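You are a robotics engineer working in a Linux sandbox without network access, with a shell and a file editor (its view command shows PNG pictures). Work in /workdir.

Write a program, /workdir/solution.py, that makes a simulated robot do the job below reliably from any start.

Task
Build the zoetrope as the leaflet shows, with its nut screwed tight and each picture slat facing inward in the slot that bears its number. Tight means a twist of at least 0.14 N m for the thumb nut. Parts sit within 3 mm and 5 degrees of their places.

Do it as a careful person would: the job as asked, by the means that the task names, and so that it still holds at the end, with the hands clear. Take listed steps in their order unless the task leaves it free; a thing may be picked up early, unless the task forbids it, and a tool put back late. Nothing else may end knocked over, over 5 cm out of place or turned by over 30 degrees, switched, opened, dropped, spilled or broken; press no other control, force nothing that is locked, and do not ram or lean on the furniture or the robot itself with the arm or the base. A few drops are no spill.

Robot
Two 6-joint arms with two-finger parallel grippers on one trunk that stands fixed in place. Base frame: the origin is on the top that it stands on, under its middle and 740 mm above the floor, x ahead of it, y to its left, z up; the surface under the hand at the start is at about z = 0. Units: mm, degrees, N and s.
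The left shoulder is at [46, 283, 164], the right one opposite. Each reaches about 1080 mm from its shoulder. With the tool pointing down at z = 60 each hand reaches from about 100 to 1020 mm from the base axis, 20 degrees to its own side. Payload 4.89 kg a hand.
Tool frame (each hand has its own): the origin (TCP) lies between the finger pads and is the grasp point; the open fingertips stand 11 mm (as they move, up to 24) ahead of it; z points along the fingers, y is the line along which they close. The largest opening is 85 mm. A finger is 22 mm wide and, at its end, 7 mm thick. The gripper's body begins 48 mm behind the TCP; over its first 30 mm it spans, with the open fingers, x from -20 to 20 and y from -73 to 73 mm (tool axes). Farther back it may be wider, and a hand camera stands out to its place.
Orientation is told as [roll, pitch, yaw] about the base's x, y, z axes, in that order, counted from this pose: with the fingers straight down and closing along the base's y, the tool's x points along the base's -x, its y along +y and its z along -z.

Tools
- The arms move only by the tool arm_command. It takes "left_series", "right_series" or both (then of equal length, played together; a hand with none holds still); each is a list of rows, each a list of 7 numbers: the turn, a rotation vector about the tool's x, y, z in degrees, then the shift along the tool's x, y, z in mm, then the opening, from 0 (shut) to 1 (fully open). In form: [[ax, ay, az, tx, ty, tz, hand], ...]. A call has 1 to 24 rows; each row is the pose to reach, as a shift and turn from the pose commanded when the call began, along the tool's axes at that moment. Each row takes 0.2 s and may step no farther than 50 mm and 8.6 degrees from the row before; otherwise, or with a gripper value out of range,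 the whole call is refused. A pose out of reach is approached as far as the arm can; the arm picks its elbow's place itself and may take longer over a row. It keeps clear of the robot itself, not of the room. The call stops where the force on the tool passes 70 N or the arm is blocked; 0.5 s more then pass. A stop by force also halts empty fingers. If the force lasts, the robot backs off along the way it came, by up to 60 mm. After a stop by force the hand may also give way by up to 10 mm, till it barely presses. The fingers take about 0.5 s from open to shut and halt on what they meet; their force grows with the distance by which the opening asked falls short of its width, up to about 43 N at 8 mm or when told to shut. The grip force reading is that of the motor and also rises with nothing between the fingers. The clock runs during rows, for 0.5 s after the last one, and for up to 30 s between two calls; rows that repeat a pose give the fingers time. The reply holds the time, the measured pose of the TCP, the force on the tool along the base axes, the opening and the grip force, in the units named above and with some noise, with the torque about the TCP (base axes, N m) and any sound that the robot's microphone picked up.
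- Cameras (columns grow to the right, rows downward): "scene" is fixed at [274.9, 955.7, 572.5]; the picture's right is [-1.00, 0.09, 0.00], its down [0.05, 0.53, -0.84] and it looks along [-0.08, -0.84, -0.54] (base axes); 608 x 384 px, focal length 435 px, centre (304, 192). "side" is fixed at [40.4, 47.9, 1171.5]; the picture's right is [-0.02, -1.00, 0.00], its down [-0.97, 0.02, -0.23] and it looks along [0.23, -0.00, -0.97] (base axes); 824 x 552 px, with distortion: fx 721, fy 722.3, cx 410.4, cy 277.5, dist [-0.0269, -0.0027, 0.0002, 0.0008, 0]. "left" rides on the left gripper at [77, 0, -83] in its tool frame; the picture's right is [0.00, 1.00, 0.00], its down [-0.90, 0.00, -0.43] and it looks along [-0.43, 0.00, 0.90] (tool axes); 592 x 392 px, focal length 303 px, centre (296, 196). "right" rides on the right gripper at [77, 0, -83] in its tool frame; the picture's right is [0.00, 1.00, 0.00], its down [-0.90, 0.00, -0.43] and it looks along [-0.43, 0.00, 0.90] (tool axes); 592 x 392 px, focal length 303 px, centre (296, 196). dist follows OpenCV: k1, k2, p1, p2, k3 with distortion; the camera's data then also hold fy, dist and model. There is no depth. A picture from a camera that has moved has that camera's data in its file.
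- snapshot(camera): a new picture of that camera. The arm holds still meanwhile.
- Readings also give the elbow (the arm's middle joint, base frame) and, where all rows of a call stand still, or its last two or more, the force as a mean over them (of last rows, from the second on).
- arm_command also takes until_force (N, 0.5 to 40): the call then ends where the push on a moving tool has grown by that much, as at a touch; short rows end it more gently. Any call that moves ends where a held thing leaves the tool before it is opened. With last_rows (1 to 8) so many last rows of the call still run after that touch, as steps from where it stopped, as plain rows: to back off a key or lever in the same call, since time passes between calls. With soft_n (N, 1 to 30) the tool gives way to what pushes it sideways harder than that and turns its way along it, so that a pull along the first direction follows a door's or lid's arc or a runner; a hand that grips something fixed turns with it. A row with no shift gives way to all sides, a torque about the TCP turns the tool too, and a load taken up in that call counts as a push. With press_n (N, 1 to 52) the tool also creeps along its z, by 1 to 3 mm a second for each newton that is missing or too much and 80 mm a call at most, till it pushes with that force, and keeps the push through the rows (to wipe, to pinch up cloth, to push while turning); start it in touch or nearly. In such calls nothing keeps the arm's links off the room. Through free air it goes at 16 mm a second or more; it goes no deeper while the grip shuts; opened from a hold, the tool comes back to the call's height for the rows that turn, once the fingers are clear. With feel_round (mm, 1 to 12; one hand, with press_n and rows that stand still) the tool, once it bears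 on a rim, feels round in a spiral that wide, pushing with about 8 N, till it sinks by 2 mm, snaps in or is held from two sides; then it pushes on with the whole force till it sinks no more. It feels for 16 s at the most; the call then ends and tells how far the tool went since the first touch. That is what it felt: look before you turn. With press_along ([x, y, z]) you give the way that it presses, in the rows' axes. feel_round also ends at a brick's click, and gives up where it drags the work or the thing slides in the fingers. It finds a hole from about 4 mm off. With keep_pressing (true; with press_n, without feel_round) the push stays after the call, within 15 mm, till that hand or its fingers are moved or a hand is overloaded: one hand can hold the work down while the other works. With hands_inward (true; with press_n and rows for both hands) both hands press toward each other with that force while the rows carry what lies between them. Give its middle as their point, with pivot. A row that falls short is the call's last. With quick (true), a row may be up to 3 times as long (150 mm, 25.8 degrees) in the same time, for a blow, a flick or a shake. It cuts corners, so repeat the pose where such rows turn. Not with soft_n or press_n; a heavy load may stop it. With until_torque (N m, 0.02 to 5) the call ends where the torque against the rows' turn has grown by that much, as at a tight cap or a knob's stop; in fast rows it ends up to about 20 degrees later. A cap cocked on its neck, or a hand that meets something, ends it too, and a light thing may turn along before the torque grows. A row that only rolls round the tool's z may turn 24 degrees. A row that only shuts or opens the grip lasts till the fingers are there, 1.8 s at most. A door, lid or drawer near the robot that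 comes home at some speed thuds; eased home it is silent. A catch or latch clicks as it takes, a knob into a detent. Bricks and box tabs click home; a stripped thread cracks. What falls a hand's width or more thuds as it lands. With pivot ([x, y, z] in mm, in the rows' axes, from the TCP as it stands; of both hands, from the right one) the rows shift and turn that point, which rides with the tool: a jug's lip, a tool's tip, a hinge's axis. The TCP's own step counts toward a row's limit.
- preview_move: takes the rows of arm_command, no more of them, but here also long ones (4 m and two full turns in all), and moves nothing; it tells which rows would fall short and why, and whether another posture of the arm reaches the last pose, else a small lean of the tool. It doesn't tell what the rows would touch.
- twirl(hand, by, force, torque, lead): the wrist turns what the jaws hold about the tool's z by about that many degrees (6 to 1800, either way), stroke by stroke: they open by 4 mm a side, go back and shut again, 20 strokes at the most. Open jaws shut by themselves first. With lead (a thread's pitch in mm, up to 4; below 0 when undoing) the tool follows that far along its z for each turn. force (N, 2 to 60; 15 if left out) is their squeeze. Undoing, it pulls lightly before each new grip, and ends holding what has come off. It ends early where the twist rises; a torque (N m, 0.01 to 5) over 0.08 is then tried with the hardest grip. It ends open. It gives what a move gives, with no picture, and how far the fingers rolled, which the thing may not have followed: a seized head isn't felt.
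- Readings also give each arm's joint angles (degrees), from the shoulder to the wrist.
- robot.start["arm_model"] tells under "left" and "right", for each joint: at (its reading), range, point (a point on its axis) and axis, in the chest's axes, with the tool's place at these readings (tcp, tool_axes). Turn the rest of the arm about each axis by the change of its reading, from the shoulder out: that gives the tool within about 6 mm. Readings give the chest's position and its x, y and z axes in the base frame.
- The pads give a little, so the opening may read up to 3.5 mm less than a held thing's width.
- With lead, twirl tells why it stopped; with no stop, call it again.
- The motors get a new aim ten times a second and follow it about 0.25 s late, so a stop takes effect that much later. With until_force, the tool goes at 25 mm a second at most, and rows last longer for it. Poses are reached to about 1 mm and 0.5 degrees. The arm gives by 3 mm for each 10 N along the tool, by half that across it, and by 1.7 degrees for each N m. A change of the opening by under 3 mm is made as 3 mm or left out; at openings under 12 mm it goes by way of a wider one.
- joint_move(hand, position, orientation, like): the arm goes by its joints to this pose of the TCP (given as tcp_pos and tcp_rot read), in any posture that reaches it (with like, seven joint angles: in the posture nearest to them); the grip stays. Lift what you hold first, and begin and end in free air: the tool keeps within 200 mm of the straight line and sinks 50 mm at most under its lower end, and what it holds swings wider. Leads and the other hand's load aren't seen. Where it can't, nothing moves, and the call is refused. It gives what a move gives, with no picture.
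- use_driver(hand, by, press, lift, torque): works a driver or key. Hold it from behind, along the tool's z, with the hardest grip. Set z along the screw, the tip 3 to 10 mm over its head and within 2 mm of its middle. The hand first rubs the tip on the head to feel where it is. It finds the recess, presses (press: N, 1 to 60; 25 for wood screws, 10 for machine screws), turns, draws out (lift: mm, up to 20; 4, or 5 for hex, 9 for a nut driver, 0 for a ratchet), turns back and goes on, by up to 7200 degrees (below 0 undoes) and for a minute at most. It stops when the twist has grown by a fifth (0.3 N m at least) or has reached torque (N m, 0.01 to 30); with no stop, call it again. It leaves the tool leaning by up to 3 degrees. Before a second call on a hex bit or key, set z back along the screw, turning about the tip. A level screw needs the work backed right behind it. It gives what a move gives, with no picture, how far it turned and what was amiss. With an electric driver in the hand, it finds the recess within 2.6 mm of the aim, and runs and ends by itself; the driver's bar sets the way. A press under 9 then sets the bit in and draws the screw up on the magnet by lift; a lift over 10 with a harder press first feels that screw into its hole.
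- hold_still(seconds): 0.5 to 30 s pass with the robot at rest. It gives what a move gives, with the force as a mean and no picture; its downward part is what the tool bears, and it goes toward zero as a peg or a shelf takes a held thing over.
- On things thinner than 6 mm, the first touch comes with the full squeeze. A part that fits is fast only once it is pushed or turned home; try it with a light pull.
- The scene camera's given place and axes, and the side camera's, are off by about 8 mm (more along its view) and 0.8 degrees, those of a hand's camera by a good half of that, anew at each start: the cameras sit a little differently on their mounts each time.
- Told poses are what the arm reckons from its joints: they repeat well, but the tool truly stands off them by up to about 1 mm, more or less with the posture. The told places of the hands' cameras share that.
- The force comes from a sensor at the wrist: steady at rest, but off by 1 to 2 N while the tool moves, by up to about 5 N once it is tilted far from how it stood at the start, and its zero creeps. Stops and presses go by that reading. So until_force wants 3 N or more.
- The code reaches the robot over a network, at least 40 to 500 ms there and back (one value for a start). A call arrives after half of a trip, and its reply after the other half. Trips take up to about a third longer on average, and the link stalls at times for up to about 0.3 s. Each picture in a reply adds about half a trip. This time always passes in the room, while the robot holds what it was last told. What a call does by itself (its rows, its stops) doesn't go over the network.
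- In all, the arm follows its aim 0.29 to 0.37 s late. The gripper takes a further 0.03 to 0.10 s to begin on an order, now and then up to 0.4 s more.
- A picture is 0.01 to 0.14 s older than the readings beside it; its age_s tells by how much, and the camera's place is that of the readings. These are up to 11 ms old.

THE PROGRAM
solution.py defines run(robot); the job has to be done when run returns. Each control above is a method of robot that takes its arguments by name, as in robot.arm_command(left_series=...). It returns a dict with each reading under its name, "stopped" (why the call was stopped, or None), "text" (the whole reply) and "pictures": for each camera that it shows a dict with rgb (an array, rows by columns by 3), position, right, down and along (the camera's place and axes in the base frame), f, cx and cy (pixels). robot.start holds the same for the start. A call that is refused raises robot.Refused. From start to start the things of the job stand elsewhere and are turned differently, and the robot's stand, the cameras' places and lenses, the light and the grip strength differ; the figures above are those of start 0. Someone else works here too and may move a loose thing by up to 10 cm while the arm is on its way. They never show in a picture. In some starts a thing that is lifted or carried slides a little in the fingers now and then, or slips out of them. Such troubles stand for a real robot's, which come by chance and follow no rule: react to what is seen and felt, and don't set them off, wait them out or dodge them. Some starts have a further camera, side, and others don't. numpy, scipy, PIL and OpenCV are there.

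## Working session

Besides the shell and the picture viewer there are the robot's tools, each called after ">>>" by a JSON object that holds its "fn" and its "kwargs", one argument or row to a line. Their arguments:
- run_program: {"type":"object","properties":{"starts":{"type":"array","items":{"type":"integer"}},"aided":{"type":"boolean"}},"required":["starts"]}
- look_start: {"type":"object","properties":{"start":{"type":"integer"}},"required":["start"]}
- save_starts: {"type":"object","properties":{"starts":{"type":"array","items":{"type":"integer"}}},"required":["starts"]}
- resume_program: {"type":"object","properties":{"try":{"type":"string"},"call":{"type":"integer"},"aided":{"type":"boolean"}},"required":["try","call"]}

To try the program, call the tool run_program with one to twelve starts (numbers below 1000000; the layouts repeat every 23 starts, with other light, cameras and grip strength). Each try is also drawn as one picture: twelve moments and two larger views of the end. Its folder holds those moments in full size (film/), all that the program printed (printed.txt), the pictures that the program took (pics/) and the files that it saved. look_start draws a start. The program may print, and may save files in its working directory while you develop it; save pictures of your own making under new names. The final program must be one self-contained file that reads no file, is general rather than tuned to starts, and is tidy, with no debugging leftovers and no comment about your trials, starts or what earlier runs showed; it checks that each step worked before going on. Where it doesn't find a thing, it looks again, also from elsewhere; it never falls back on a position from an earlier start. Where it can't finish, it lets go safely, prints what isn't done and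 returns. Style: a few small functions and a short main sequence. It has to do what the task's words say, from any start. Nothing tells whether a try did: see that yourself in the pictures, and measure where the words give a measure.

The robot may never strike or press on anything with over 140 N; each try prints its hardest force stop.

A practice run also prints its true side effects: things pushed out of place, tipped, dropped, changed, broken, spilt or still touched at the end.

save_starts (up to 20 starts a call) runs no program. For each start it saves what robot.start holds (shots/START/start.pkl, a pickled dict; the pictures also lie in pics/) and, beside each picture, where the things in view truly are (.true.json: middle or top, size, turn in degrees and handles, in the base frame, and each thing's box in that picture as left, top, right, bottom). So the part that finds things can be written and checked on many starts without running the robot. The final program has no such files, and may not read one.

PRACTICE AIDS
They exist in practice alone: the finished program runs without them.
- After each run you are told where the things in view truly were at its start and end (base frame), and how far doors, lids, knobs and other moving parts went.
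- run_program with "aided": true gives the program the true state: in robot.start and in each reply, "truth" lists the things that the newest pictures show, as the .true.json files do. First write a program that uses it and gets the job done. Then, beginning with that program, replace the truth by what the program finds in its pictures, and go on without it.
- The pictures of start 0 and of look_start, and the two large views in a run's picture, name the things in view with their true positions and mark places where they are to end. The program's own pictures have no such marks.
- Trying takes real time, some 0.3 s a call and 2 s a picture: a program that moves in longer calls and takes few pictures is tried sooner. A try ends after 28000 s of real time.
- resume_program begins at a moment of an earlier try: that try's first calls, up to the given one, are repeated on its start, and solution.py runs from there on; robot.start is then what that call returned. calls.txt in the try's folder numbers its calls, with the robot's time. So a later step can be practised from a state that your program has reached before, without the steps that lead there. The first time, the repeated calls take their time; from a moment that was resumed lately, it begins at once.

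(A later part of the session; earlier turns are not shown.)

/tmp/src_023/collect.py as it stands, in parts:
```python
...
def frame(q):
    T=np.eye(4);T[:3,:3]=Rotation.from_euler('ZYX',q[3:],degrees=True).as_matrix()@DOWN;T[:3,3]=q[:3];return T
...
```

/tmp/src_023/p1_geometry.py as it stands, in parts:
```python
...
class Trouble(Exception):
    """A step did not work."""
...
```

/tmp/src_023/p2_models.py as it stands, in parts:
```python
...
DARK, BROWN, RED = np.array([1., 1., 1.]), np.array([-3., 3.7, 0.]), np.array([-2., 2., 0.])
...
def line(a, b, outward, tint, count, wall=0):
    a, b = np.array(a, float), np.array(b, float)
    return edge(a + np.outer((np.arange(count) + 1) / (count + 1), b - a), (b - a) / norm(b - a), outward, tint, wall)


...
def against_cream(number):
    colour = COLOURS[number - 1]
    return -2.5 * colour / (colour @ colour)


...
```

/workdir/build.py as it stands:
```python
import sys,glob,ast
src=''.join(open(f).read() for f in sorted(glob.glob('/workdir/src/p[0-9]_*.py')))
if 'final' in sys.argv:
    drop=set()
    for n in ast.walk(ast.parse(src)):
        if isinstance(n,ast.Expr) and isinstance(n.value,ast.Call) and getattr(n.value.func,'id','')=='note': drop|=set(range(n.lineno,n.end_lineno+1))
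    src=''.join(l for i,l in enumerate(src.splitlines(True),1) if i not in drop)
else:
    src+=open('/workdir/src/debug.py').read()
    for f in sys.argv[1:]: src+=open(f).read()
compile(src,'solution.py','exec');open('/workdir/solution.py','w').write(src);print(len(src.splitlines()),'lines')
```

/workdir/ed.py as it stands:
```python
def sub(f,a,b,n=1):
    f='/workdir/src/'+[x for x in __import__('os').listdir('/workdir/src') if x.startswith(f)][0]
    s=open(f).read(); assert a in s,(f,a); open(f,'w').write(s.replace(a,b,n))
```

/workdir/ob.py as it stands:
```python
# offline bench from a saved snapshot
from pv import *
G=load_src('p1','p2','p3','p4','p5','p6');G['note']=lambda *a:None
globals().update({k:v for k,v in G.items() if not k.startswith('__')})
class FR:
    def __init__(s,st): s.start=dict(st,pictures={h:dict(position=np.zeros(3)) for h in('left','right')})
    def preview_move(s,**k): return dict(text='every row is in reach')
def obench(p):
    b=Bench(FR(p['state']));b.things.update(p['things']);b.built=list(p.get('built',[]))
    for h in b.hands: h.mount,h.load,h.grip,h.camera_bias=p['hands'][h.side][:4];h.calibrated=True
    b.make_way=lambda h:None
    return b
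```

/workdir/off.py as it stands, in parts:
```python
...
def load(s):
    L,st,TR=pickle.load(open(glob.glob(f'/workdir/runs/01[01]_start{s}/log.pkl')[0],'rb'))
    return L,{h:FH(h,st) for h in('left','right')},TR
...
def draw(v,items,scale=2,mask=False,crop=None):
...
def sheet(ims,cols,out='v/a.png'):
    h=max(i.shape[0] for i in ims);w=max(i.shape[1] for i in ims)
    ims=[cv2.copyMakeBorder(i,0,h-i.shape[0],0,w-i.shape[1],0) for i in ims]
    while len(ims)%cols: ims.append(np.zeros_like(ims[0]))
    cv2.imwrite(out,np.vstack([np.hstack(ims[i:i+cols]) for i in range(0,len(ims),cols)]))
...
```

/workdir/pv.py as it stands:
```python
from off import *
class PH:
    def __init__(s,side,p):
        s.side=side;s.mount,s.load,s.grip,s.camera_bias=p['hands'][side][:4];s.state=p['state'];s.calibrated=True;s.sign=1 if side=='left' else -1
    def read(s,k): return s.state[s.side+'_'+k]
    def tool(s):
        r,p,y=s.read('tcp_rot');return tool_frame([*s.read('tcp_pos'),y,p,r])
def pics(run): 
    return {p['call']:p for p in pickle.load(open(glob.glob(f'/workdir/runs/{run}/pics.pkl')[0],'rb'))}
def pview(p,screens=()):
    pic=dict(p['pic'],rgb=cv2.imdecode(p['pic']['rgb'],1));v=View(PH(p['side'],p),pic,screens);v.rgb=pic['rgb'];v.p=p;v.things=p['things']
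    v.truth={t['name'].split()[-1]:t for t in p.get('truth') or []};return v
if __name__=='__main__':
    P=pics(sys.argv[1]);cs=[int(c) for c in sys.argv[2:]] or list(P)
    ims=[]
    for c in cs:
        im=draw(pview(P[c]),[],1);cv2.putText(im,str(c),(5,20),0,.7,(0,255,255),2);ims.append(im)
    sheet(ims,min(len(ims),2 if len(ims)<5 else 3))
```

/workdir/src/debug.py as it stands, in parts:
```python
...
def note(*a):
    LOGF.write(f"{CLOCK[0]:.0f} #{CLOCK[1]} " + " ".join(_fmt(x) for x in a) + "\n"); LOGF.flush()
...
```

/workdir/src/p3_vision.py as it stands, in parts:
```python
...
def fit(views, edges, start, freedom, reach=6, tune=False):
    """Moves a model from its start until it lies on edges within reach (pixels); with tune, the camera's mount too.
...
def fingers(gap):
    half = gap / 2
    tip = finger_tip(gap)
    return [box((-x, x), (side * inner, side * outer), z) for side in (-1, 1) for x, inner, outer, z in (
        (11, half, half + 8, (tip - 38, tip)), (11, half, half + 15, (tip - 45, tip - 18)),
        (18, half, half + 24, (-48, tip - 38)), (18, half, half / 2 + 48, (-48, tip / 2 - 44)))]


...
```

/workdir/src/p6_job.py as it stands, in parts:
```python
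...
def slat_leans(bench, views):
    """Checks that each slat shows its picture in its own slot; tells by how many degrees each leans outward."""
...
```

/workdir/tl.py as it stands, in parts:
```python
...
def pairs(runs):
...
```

```bash
cd /workdir; export OMP_NUM_THREADS=1; python3 - <<'E'
from ed import sub
sub('p2','''def slat_edges(number=None):
    """The picture side, which faces -x: its coloured band and the cream field below."""
    band = against_cream(number) if number else np.array([.7, 1., 1.])
    parts = [line((-2, -17.5, 65.7), (-2, 17.5, 65.7), (0, 0, -1), band, 10),
             line((-2, -17.5, 94), (-2, 17.5, 94), (0, 0, 1), -DARK - (band - band.mean()), 10)]
''','''def band_edge(tint, count):
    """Where a slat's coloured band meets the cream field below it."""
    return line((-2, -17.5, 65.7), (-2, 17.5, 65.7), (0, 0, -1), tint, count)


def slat_edges(number=None):
    """The picture side, which faces -x."""
    band = against_cream(number) if number else np.array([.7, 1., 1.])
    parts = [band_edge(band, 10), line((-2, -17.5, 94), (-2, 17.5, 94), (0, 0, 1), -DARK - (band - band.mean()), 10)]
''')
sub('p6','''    """Two pictures straight down the drum's axis; the fingers hide another part in each."""
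    views = []
''','''    """Two pictures straight down the drum's axis, between the open fingers."""
    hand.gap, views = 85, []
''')
sub('p6','''        slat, edges = bench.things[number], slat_edges(number)
        below_hoop = edges[edges[:, 2] < 82]
        found, support = max((fit(views, below_hoop, slat @ frame(pitch=lean), [0, 2, 0, 0, 5, 0]) for lean in (-4, 0, 4)),
                             key=lambda result: result[1])
        note("slat", number, support)
        if support < .2:
            raise Trouble(f"slat {number} doesn't show in its slot")
        leans[number] = np.degrees((inv(slat) @ found)[0, 2])
''','''        slat, edges = bench.things[number], band_edge(against_cream(number), 20)
        fits = [fit(views, edges, slat @ frame(pitch=lean), [0, 0, 0, 0, 5, 0], 4) for lean in (-4, -2, 0, 2, 4)]
        note("slat", number, max(support for _, support in fits))
        seen = [np.degrees((inv(slat) @ found)[0, 2]) for found, support in fits if support > .6]
        if not seen:
            raise Trouble(f"slat {number} doesn't show in its slot")
        leans[number] = min(seen)  # the band's upper edge can pass for its lower one
''')
E
cat > /tmp/b.py <<'E'
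import sys; sys.path.insert(0,'/workdir')
from ob import *
S=pickle.load(open('/tmp/pairs.pkl','rb'));E=[];T=[]
for r,c,ps,tr in S:
    b=obench(ps[1]);vs=[pview(p) for p in ps]
    for v in vs: v.hand=vs[0].hand
    try: L=slat_leans(b,vs)
    except Trouble as e: print(r,c,e);continue
    for n,t in tr.items():
        E.append(abs(L[n])-abs(t) if abs(t)<2 else L[n]-t*.85)
        if abs(E[-1])>1.1: print(r,c,n,round(L[n],2),t)
print(len(E),np.percentile(np.abs(E),[50,90,99,100]))
E
python3 /tmp/b.py
```

```text
023_start32 763 slat 11 doesn't show in its slot
023_start46 624 slat 11 doesn't show in its slot
023_start52 621 slat 6 doesn't show in its slot
025_start49 26 slat 2 doesn't show in its slot
025_start49 45 slat 2 doesn't show in its slot
1356 [0.25 0.56 0.79 1.  ]
```

```bash
cd /workdir; export OMP_NUM_THREADS=1; cat > /tmp/b.py <<'E'
import sys; sys.path.insert(0,'/workdir')
from ob import *
ims=[]
for run in ['023_start46','023_start47','023_start48','023_start49','023_start50','023_start51','023_start52','023_start53','023_start54','023_start32','023_start56','023_start57']:
    P=pics(run);cs=[c for c in sorted(P)][:2]
    p=P[cs[1]];v=pview(p)
    im=draw(v,[],1)[:200,200:592];cv2.putText(im,run[9:],(5,20),0,.6,(0,255,255),2);ims.append(im)
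sheet(ims,4)
E
python3 /tmp/b.py
```

```text
(no output)
```

View /workdir/v/leaf.png

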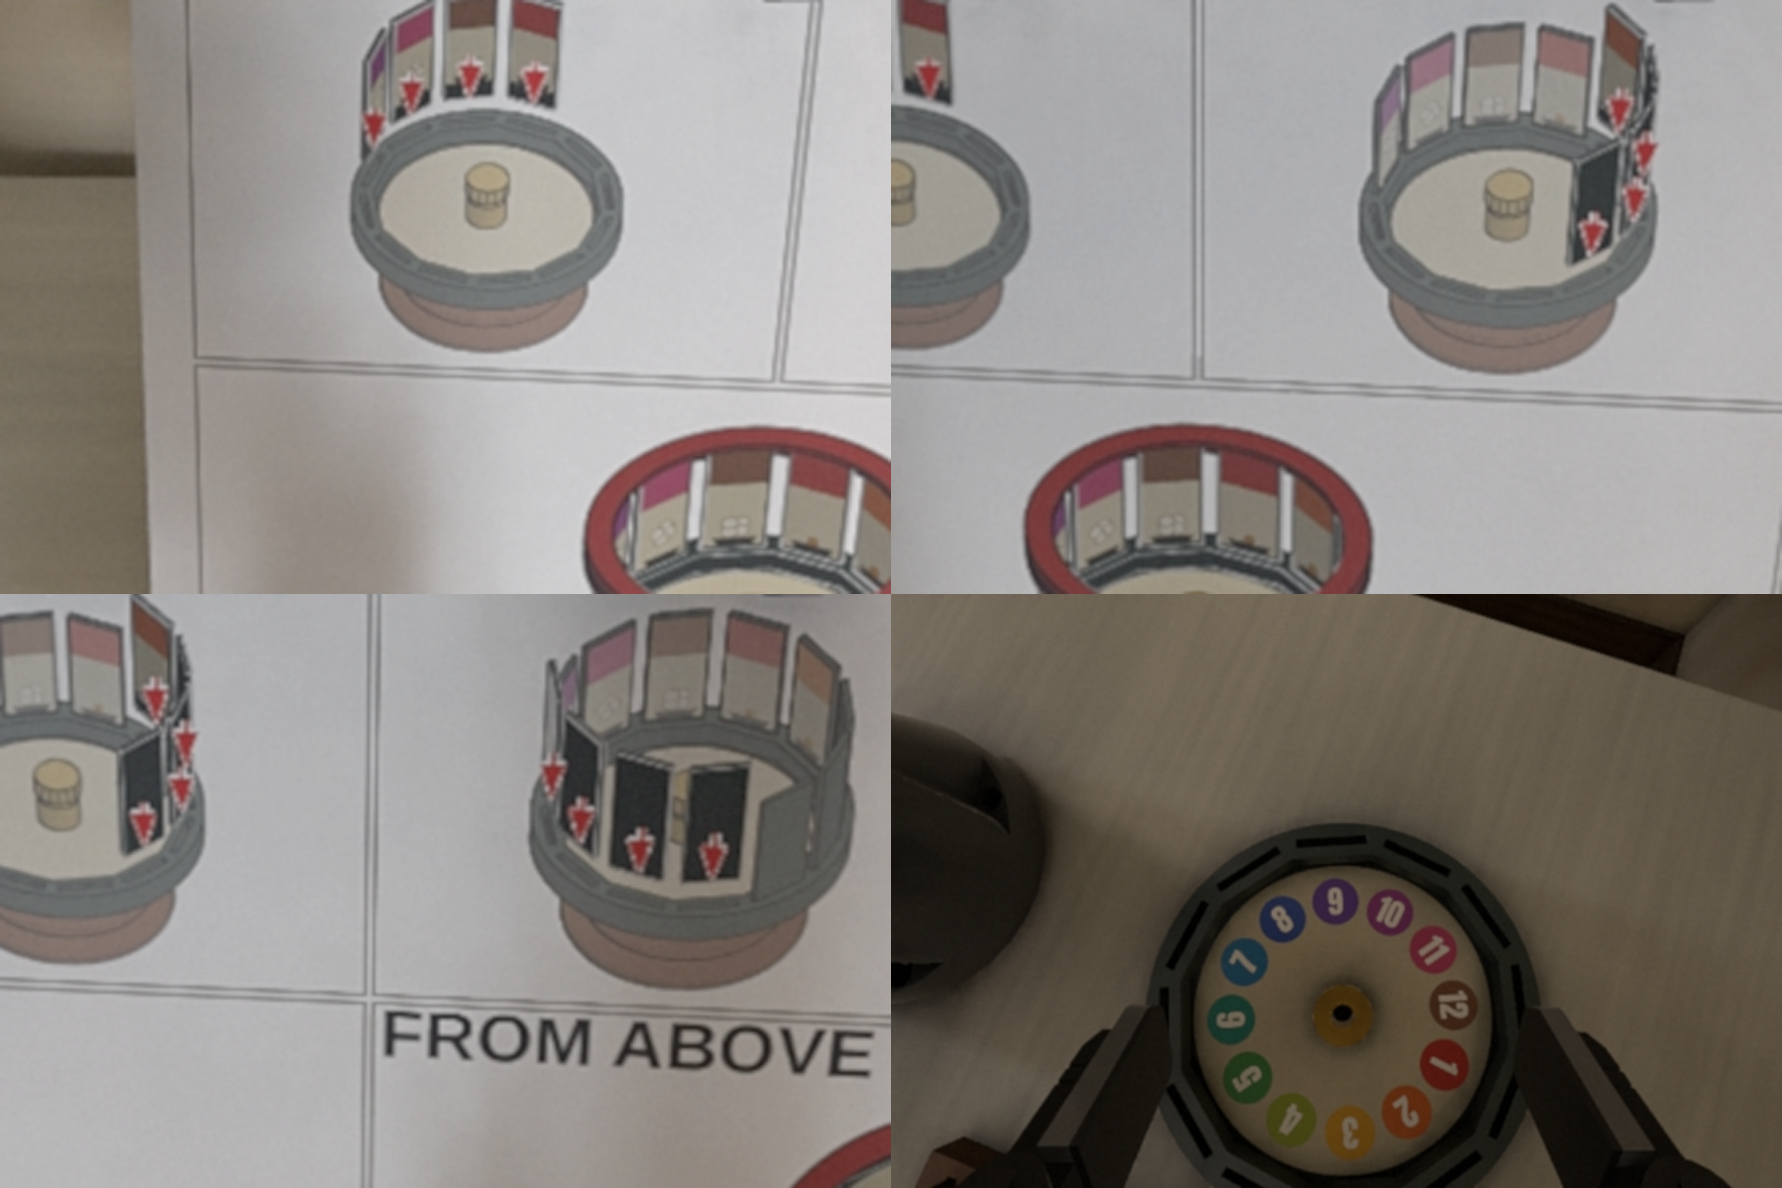

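View /workdir/v/a.png

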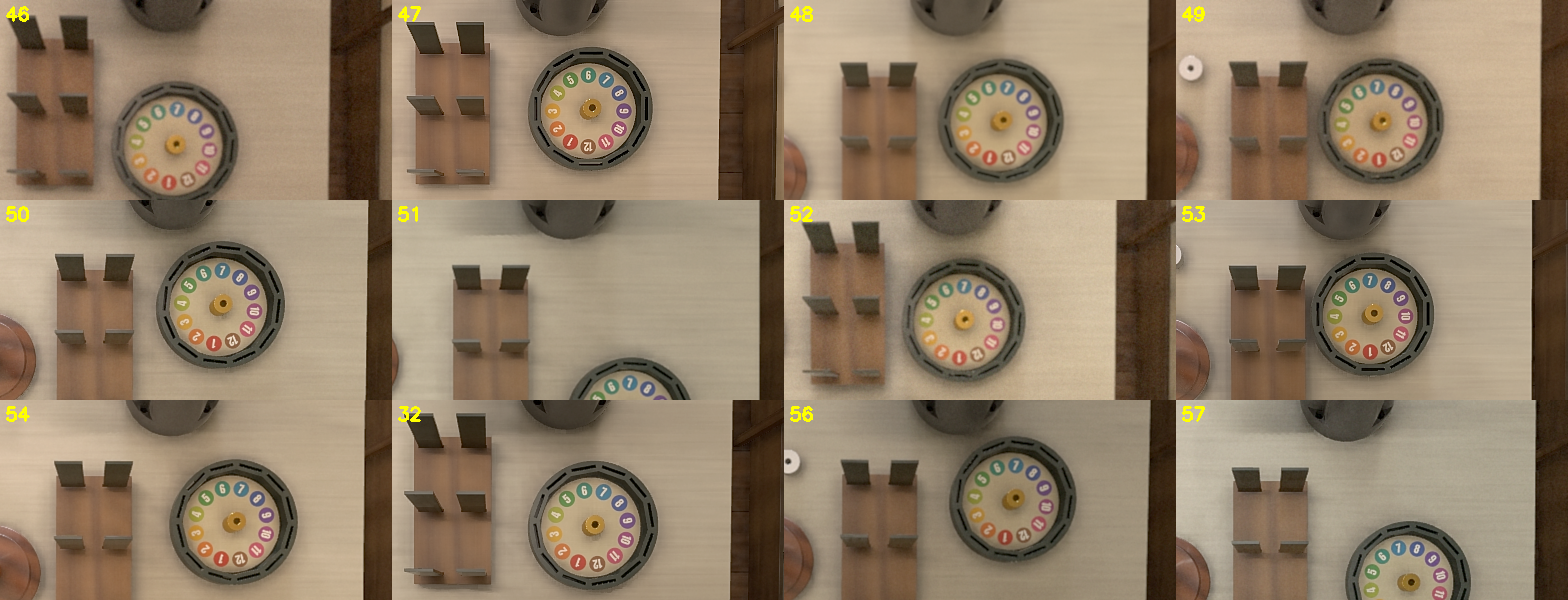

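```bash
cd /workdir; export OMP_NUM_THREADS=1; cat > /tmp/b.py <<'E'
import sys; sys.path.insert(0,'/workdir')
from ob import *
ims=[];seen=set()
for s in list(range(12))+list(range(69,81))+list(range(92,100)):
    st=pickle.load(open(f'shots/{s}/start.pkl','rb'));p=st['pictures'].get('side')
    if p is None or s%23 in seen: continue
    seen.add(s%23)
    d=np.array([700,60,80.])-p['position'];u=p['cx']+p['f']*(d@p['right'])/(d@p['along']);v=p['cy']+p['f']*(d@p['down'])/(d@p['along'])
    im=cv2.getRectSubPix(p['rgb'][...,::-1].copy(),(300,140),(float(u),float(v)+12))
    im=cv2.resize(im,None,fx=2.2,fy=2.2,interpolation=cv2.INTER_CUBIC);cv2.putText(im,str(s),(5,20),0,.6,(0,255,255),2);ims.append(im)
sheet(ims,3);print(seen)
E
python3 /tmp/b.py
```

```text
{0, 1, 2, 3, 4, 5, 6, 7, 8, 9, 10, 11}
```

View /workdir/v/a.png

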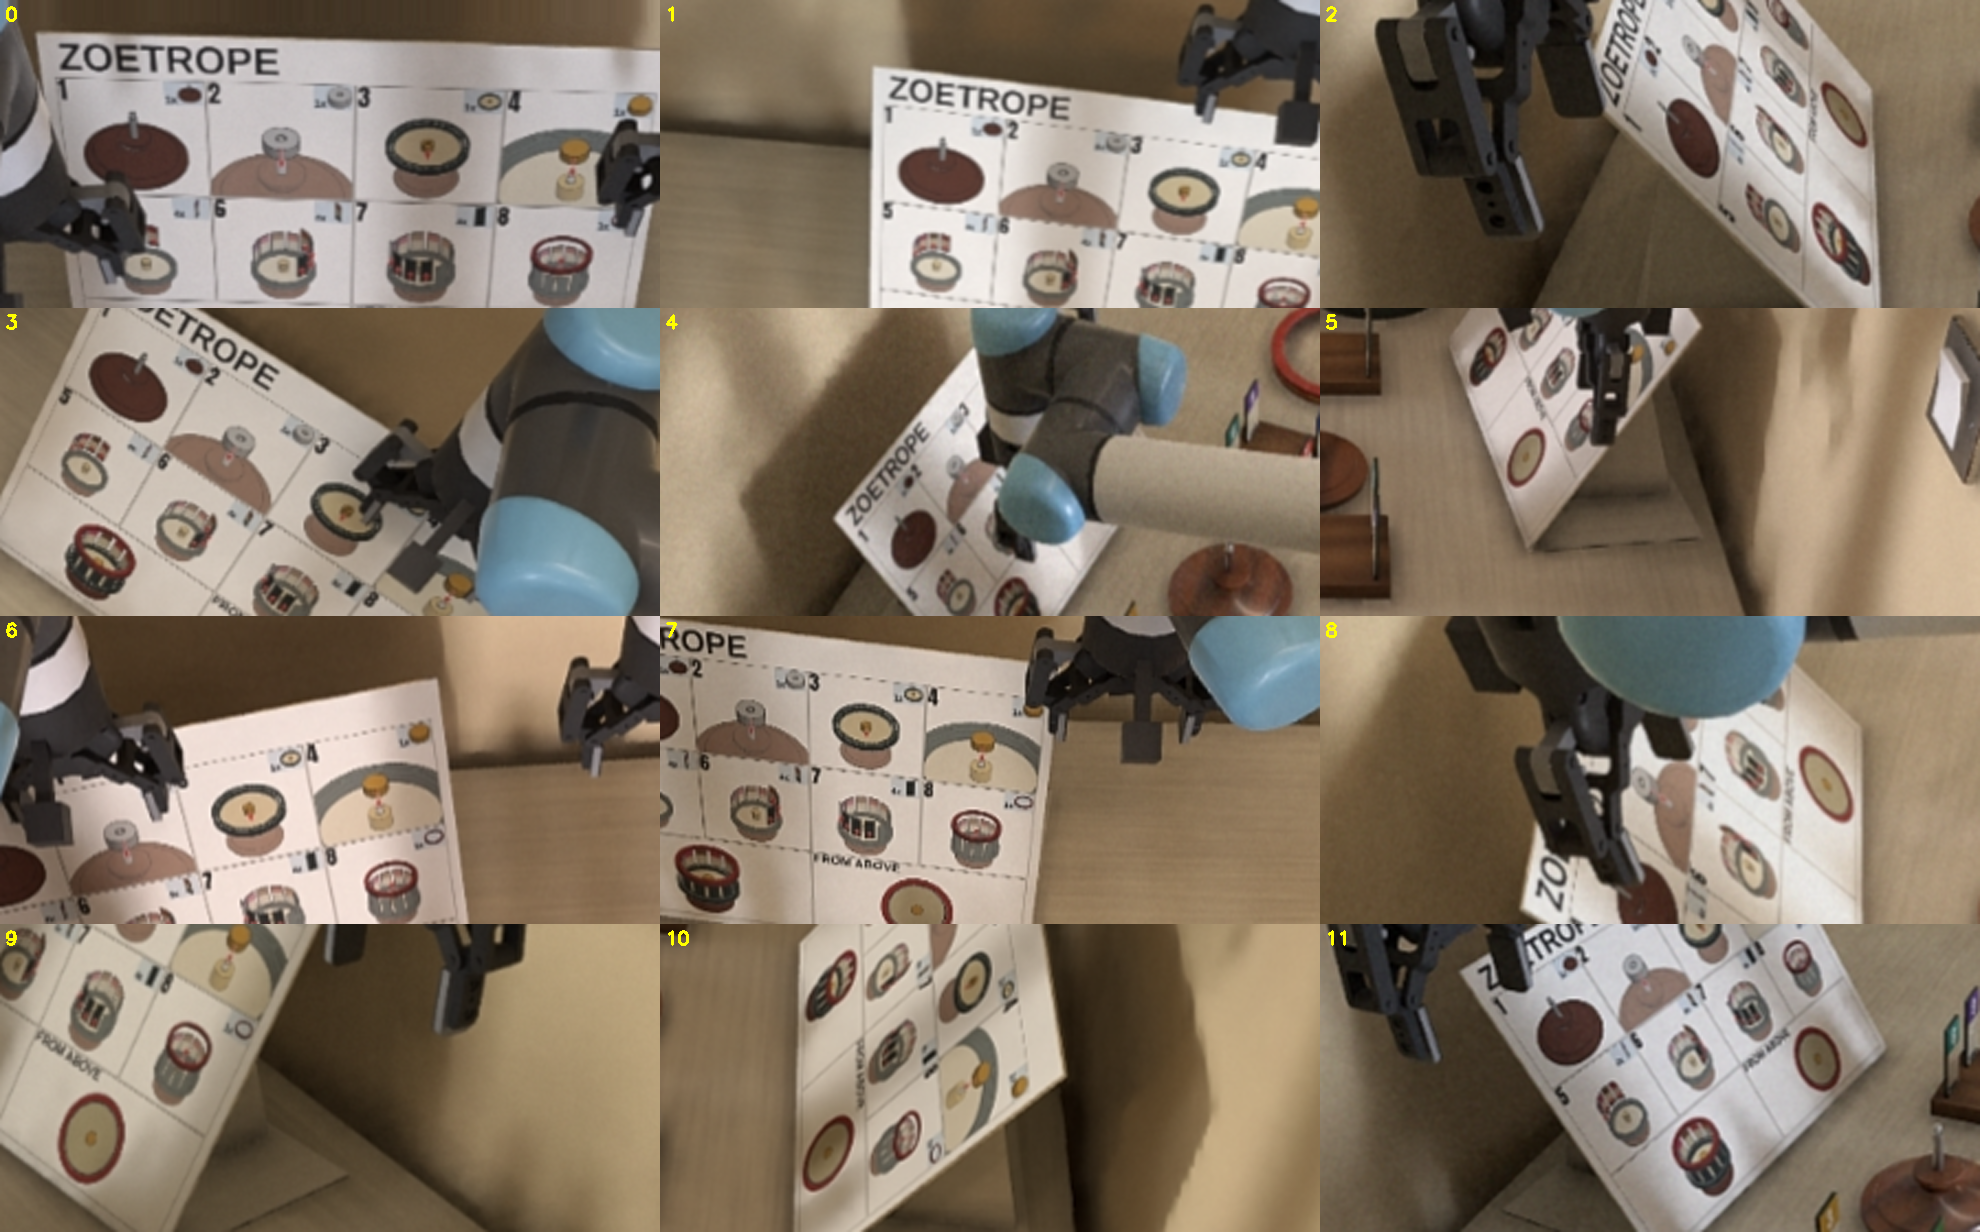

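```bash
cd /workdir; python3 build.py
```

```text
1237 lines
```

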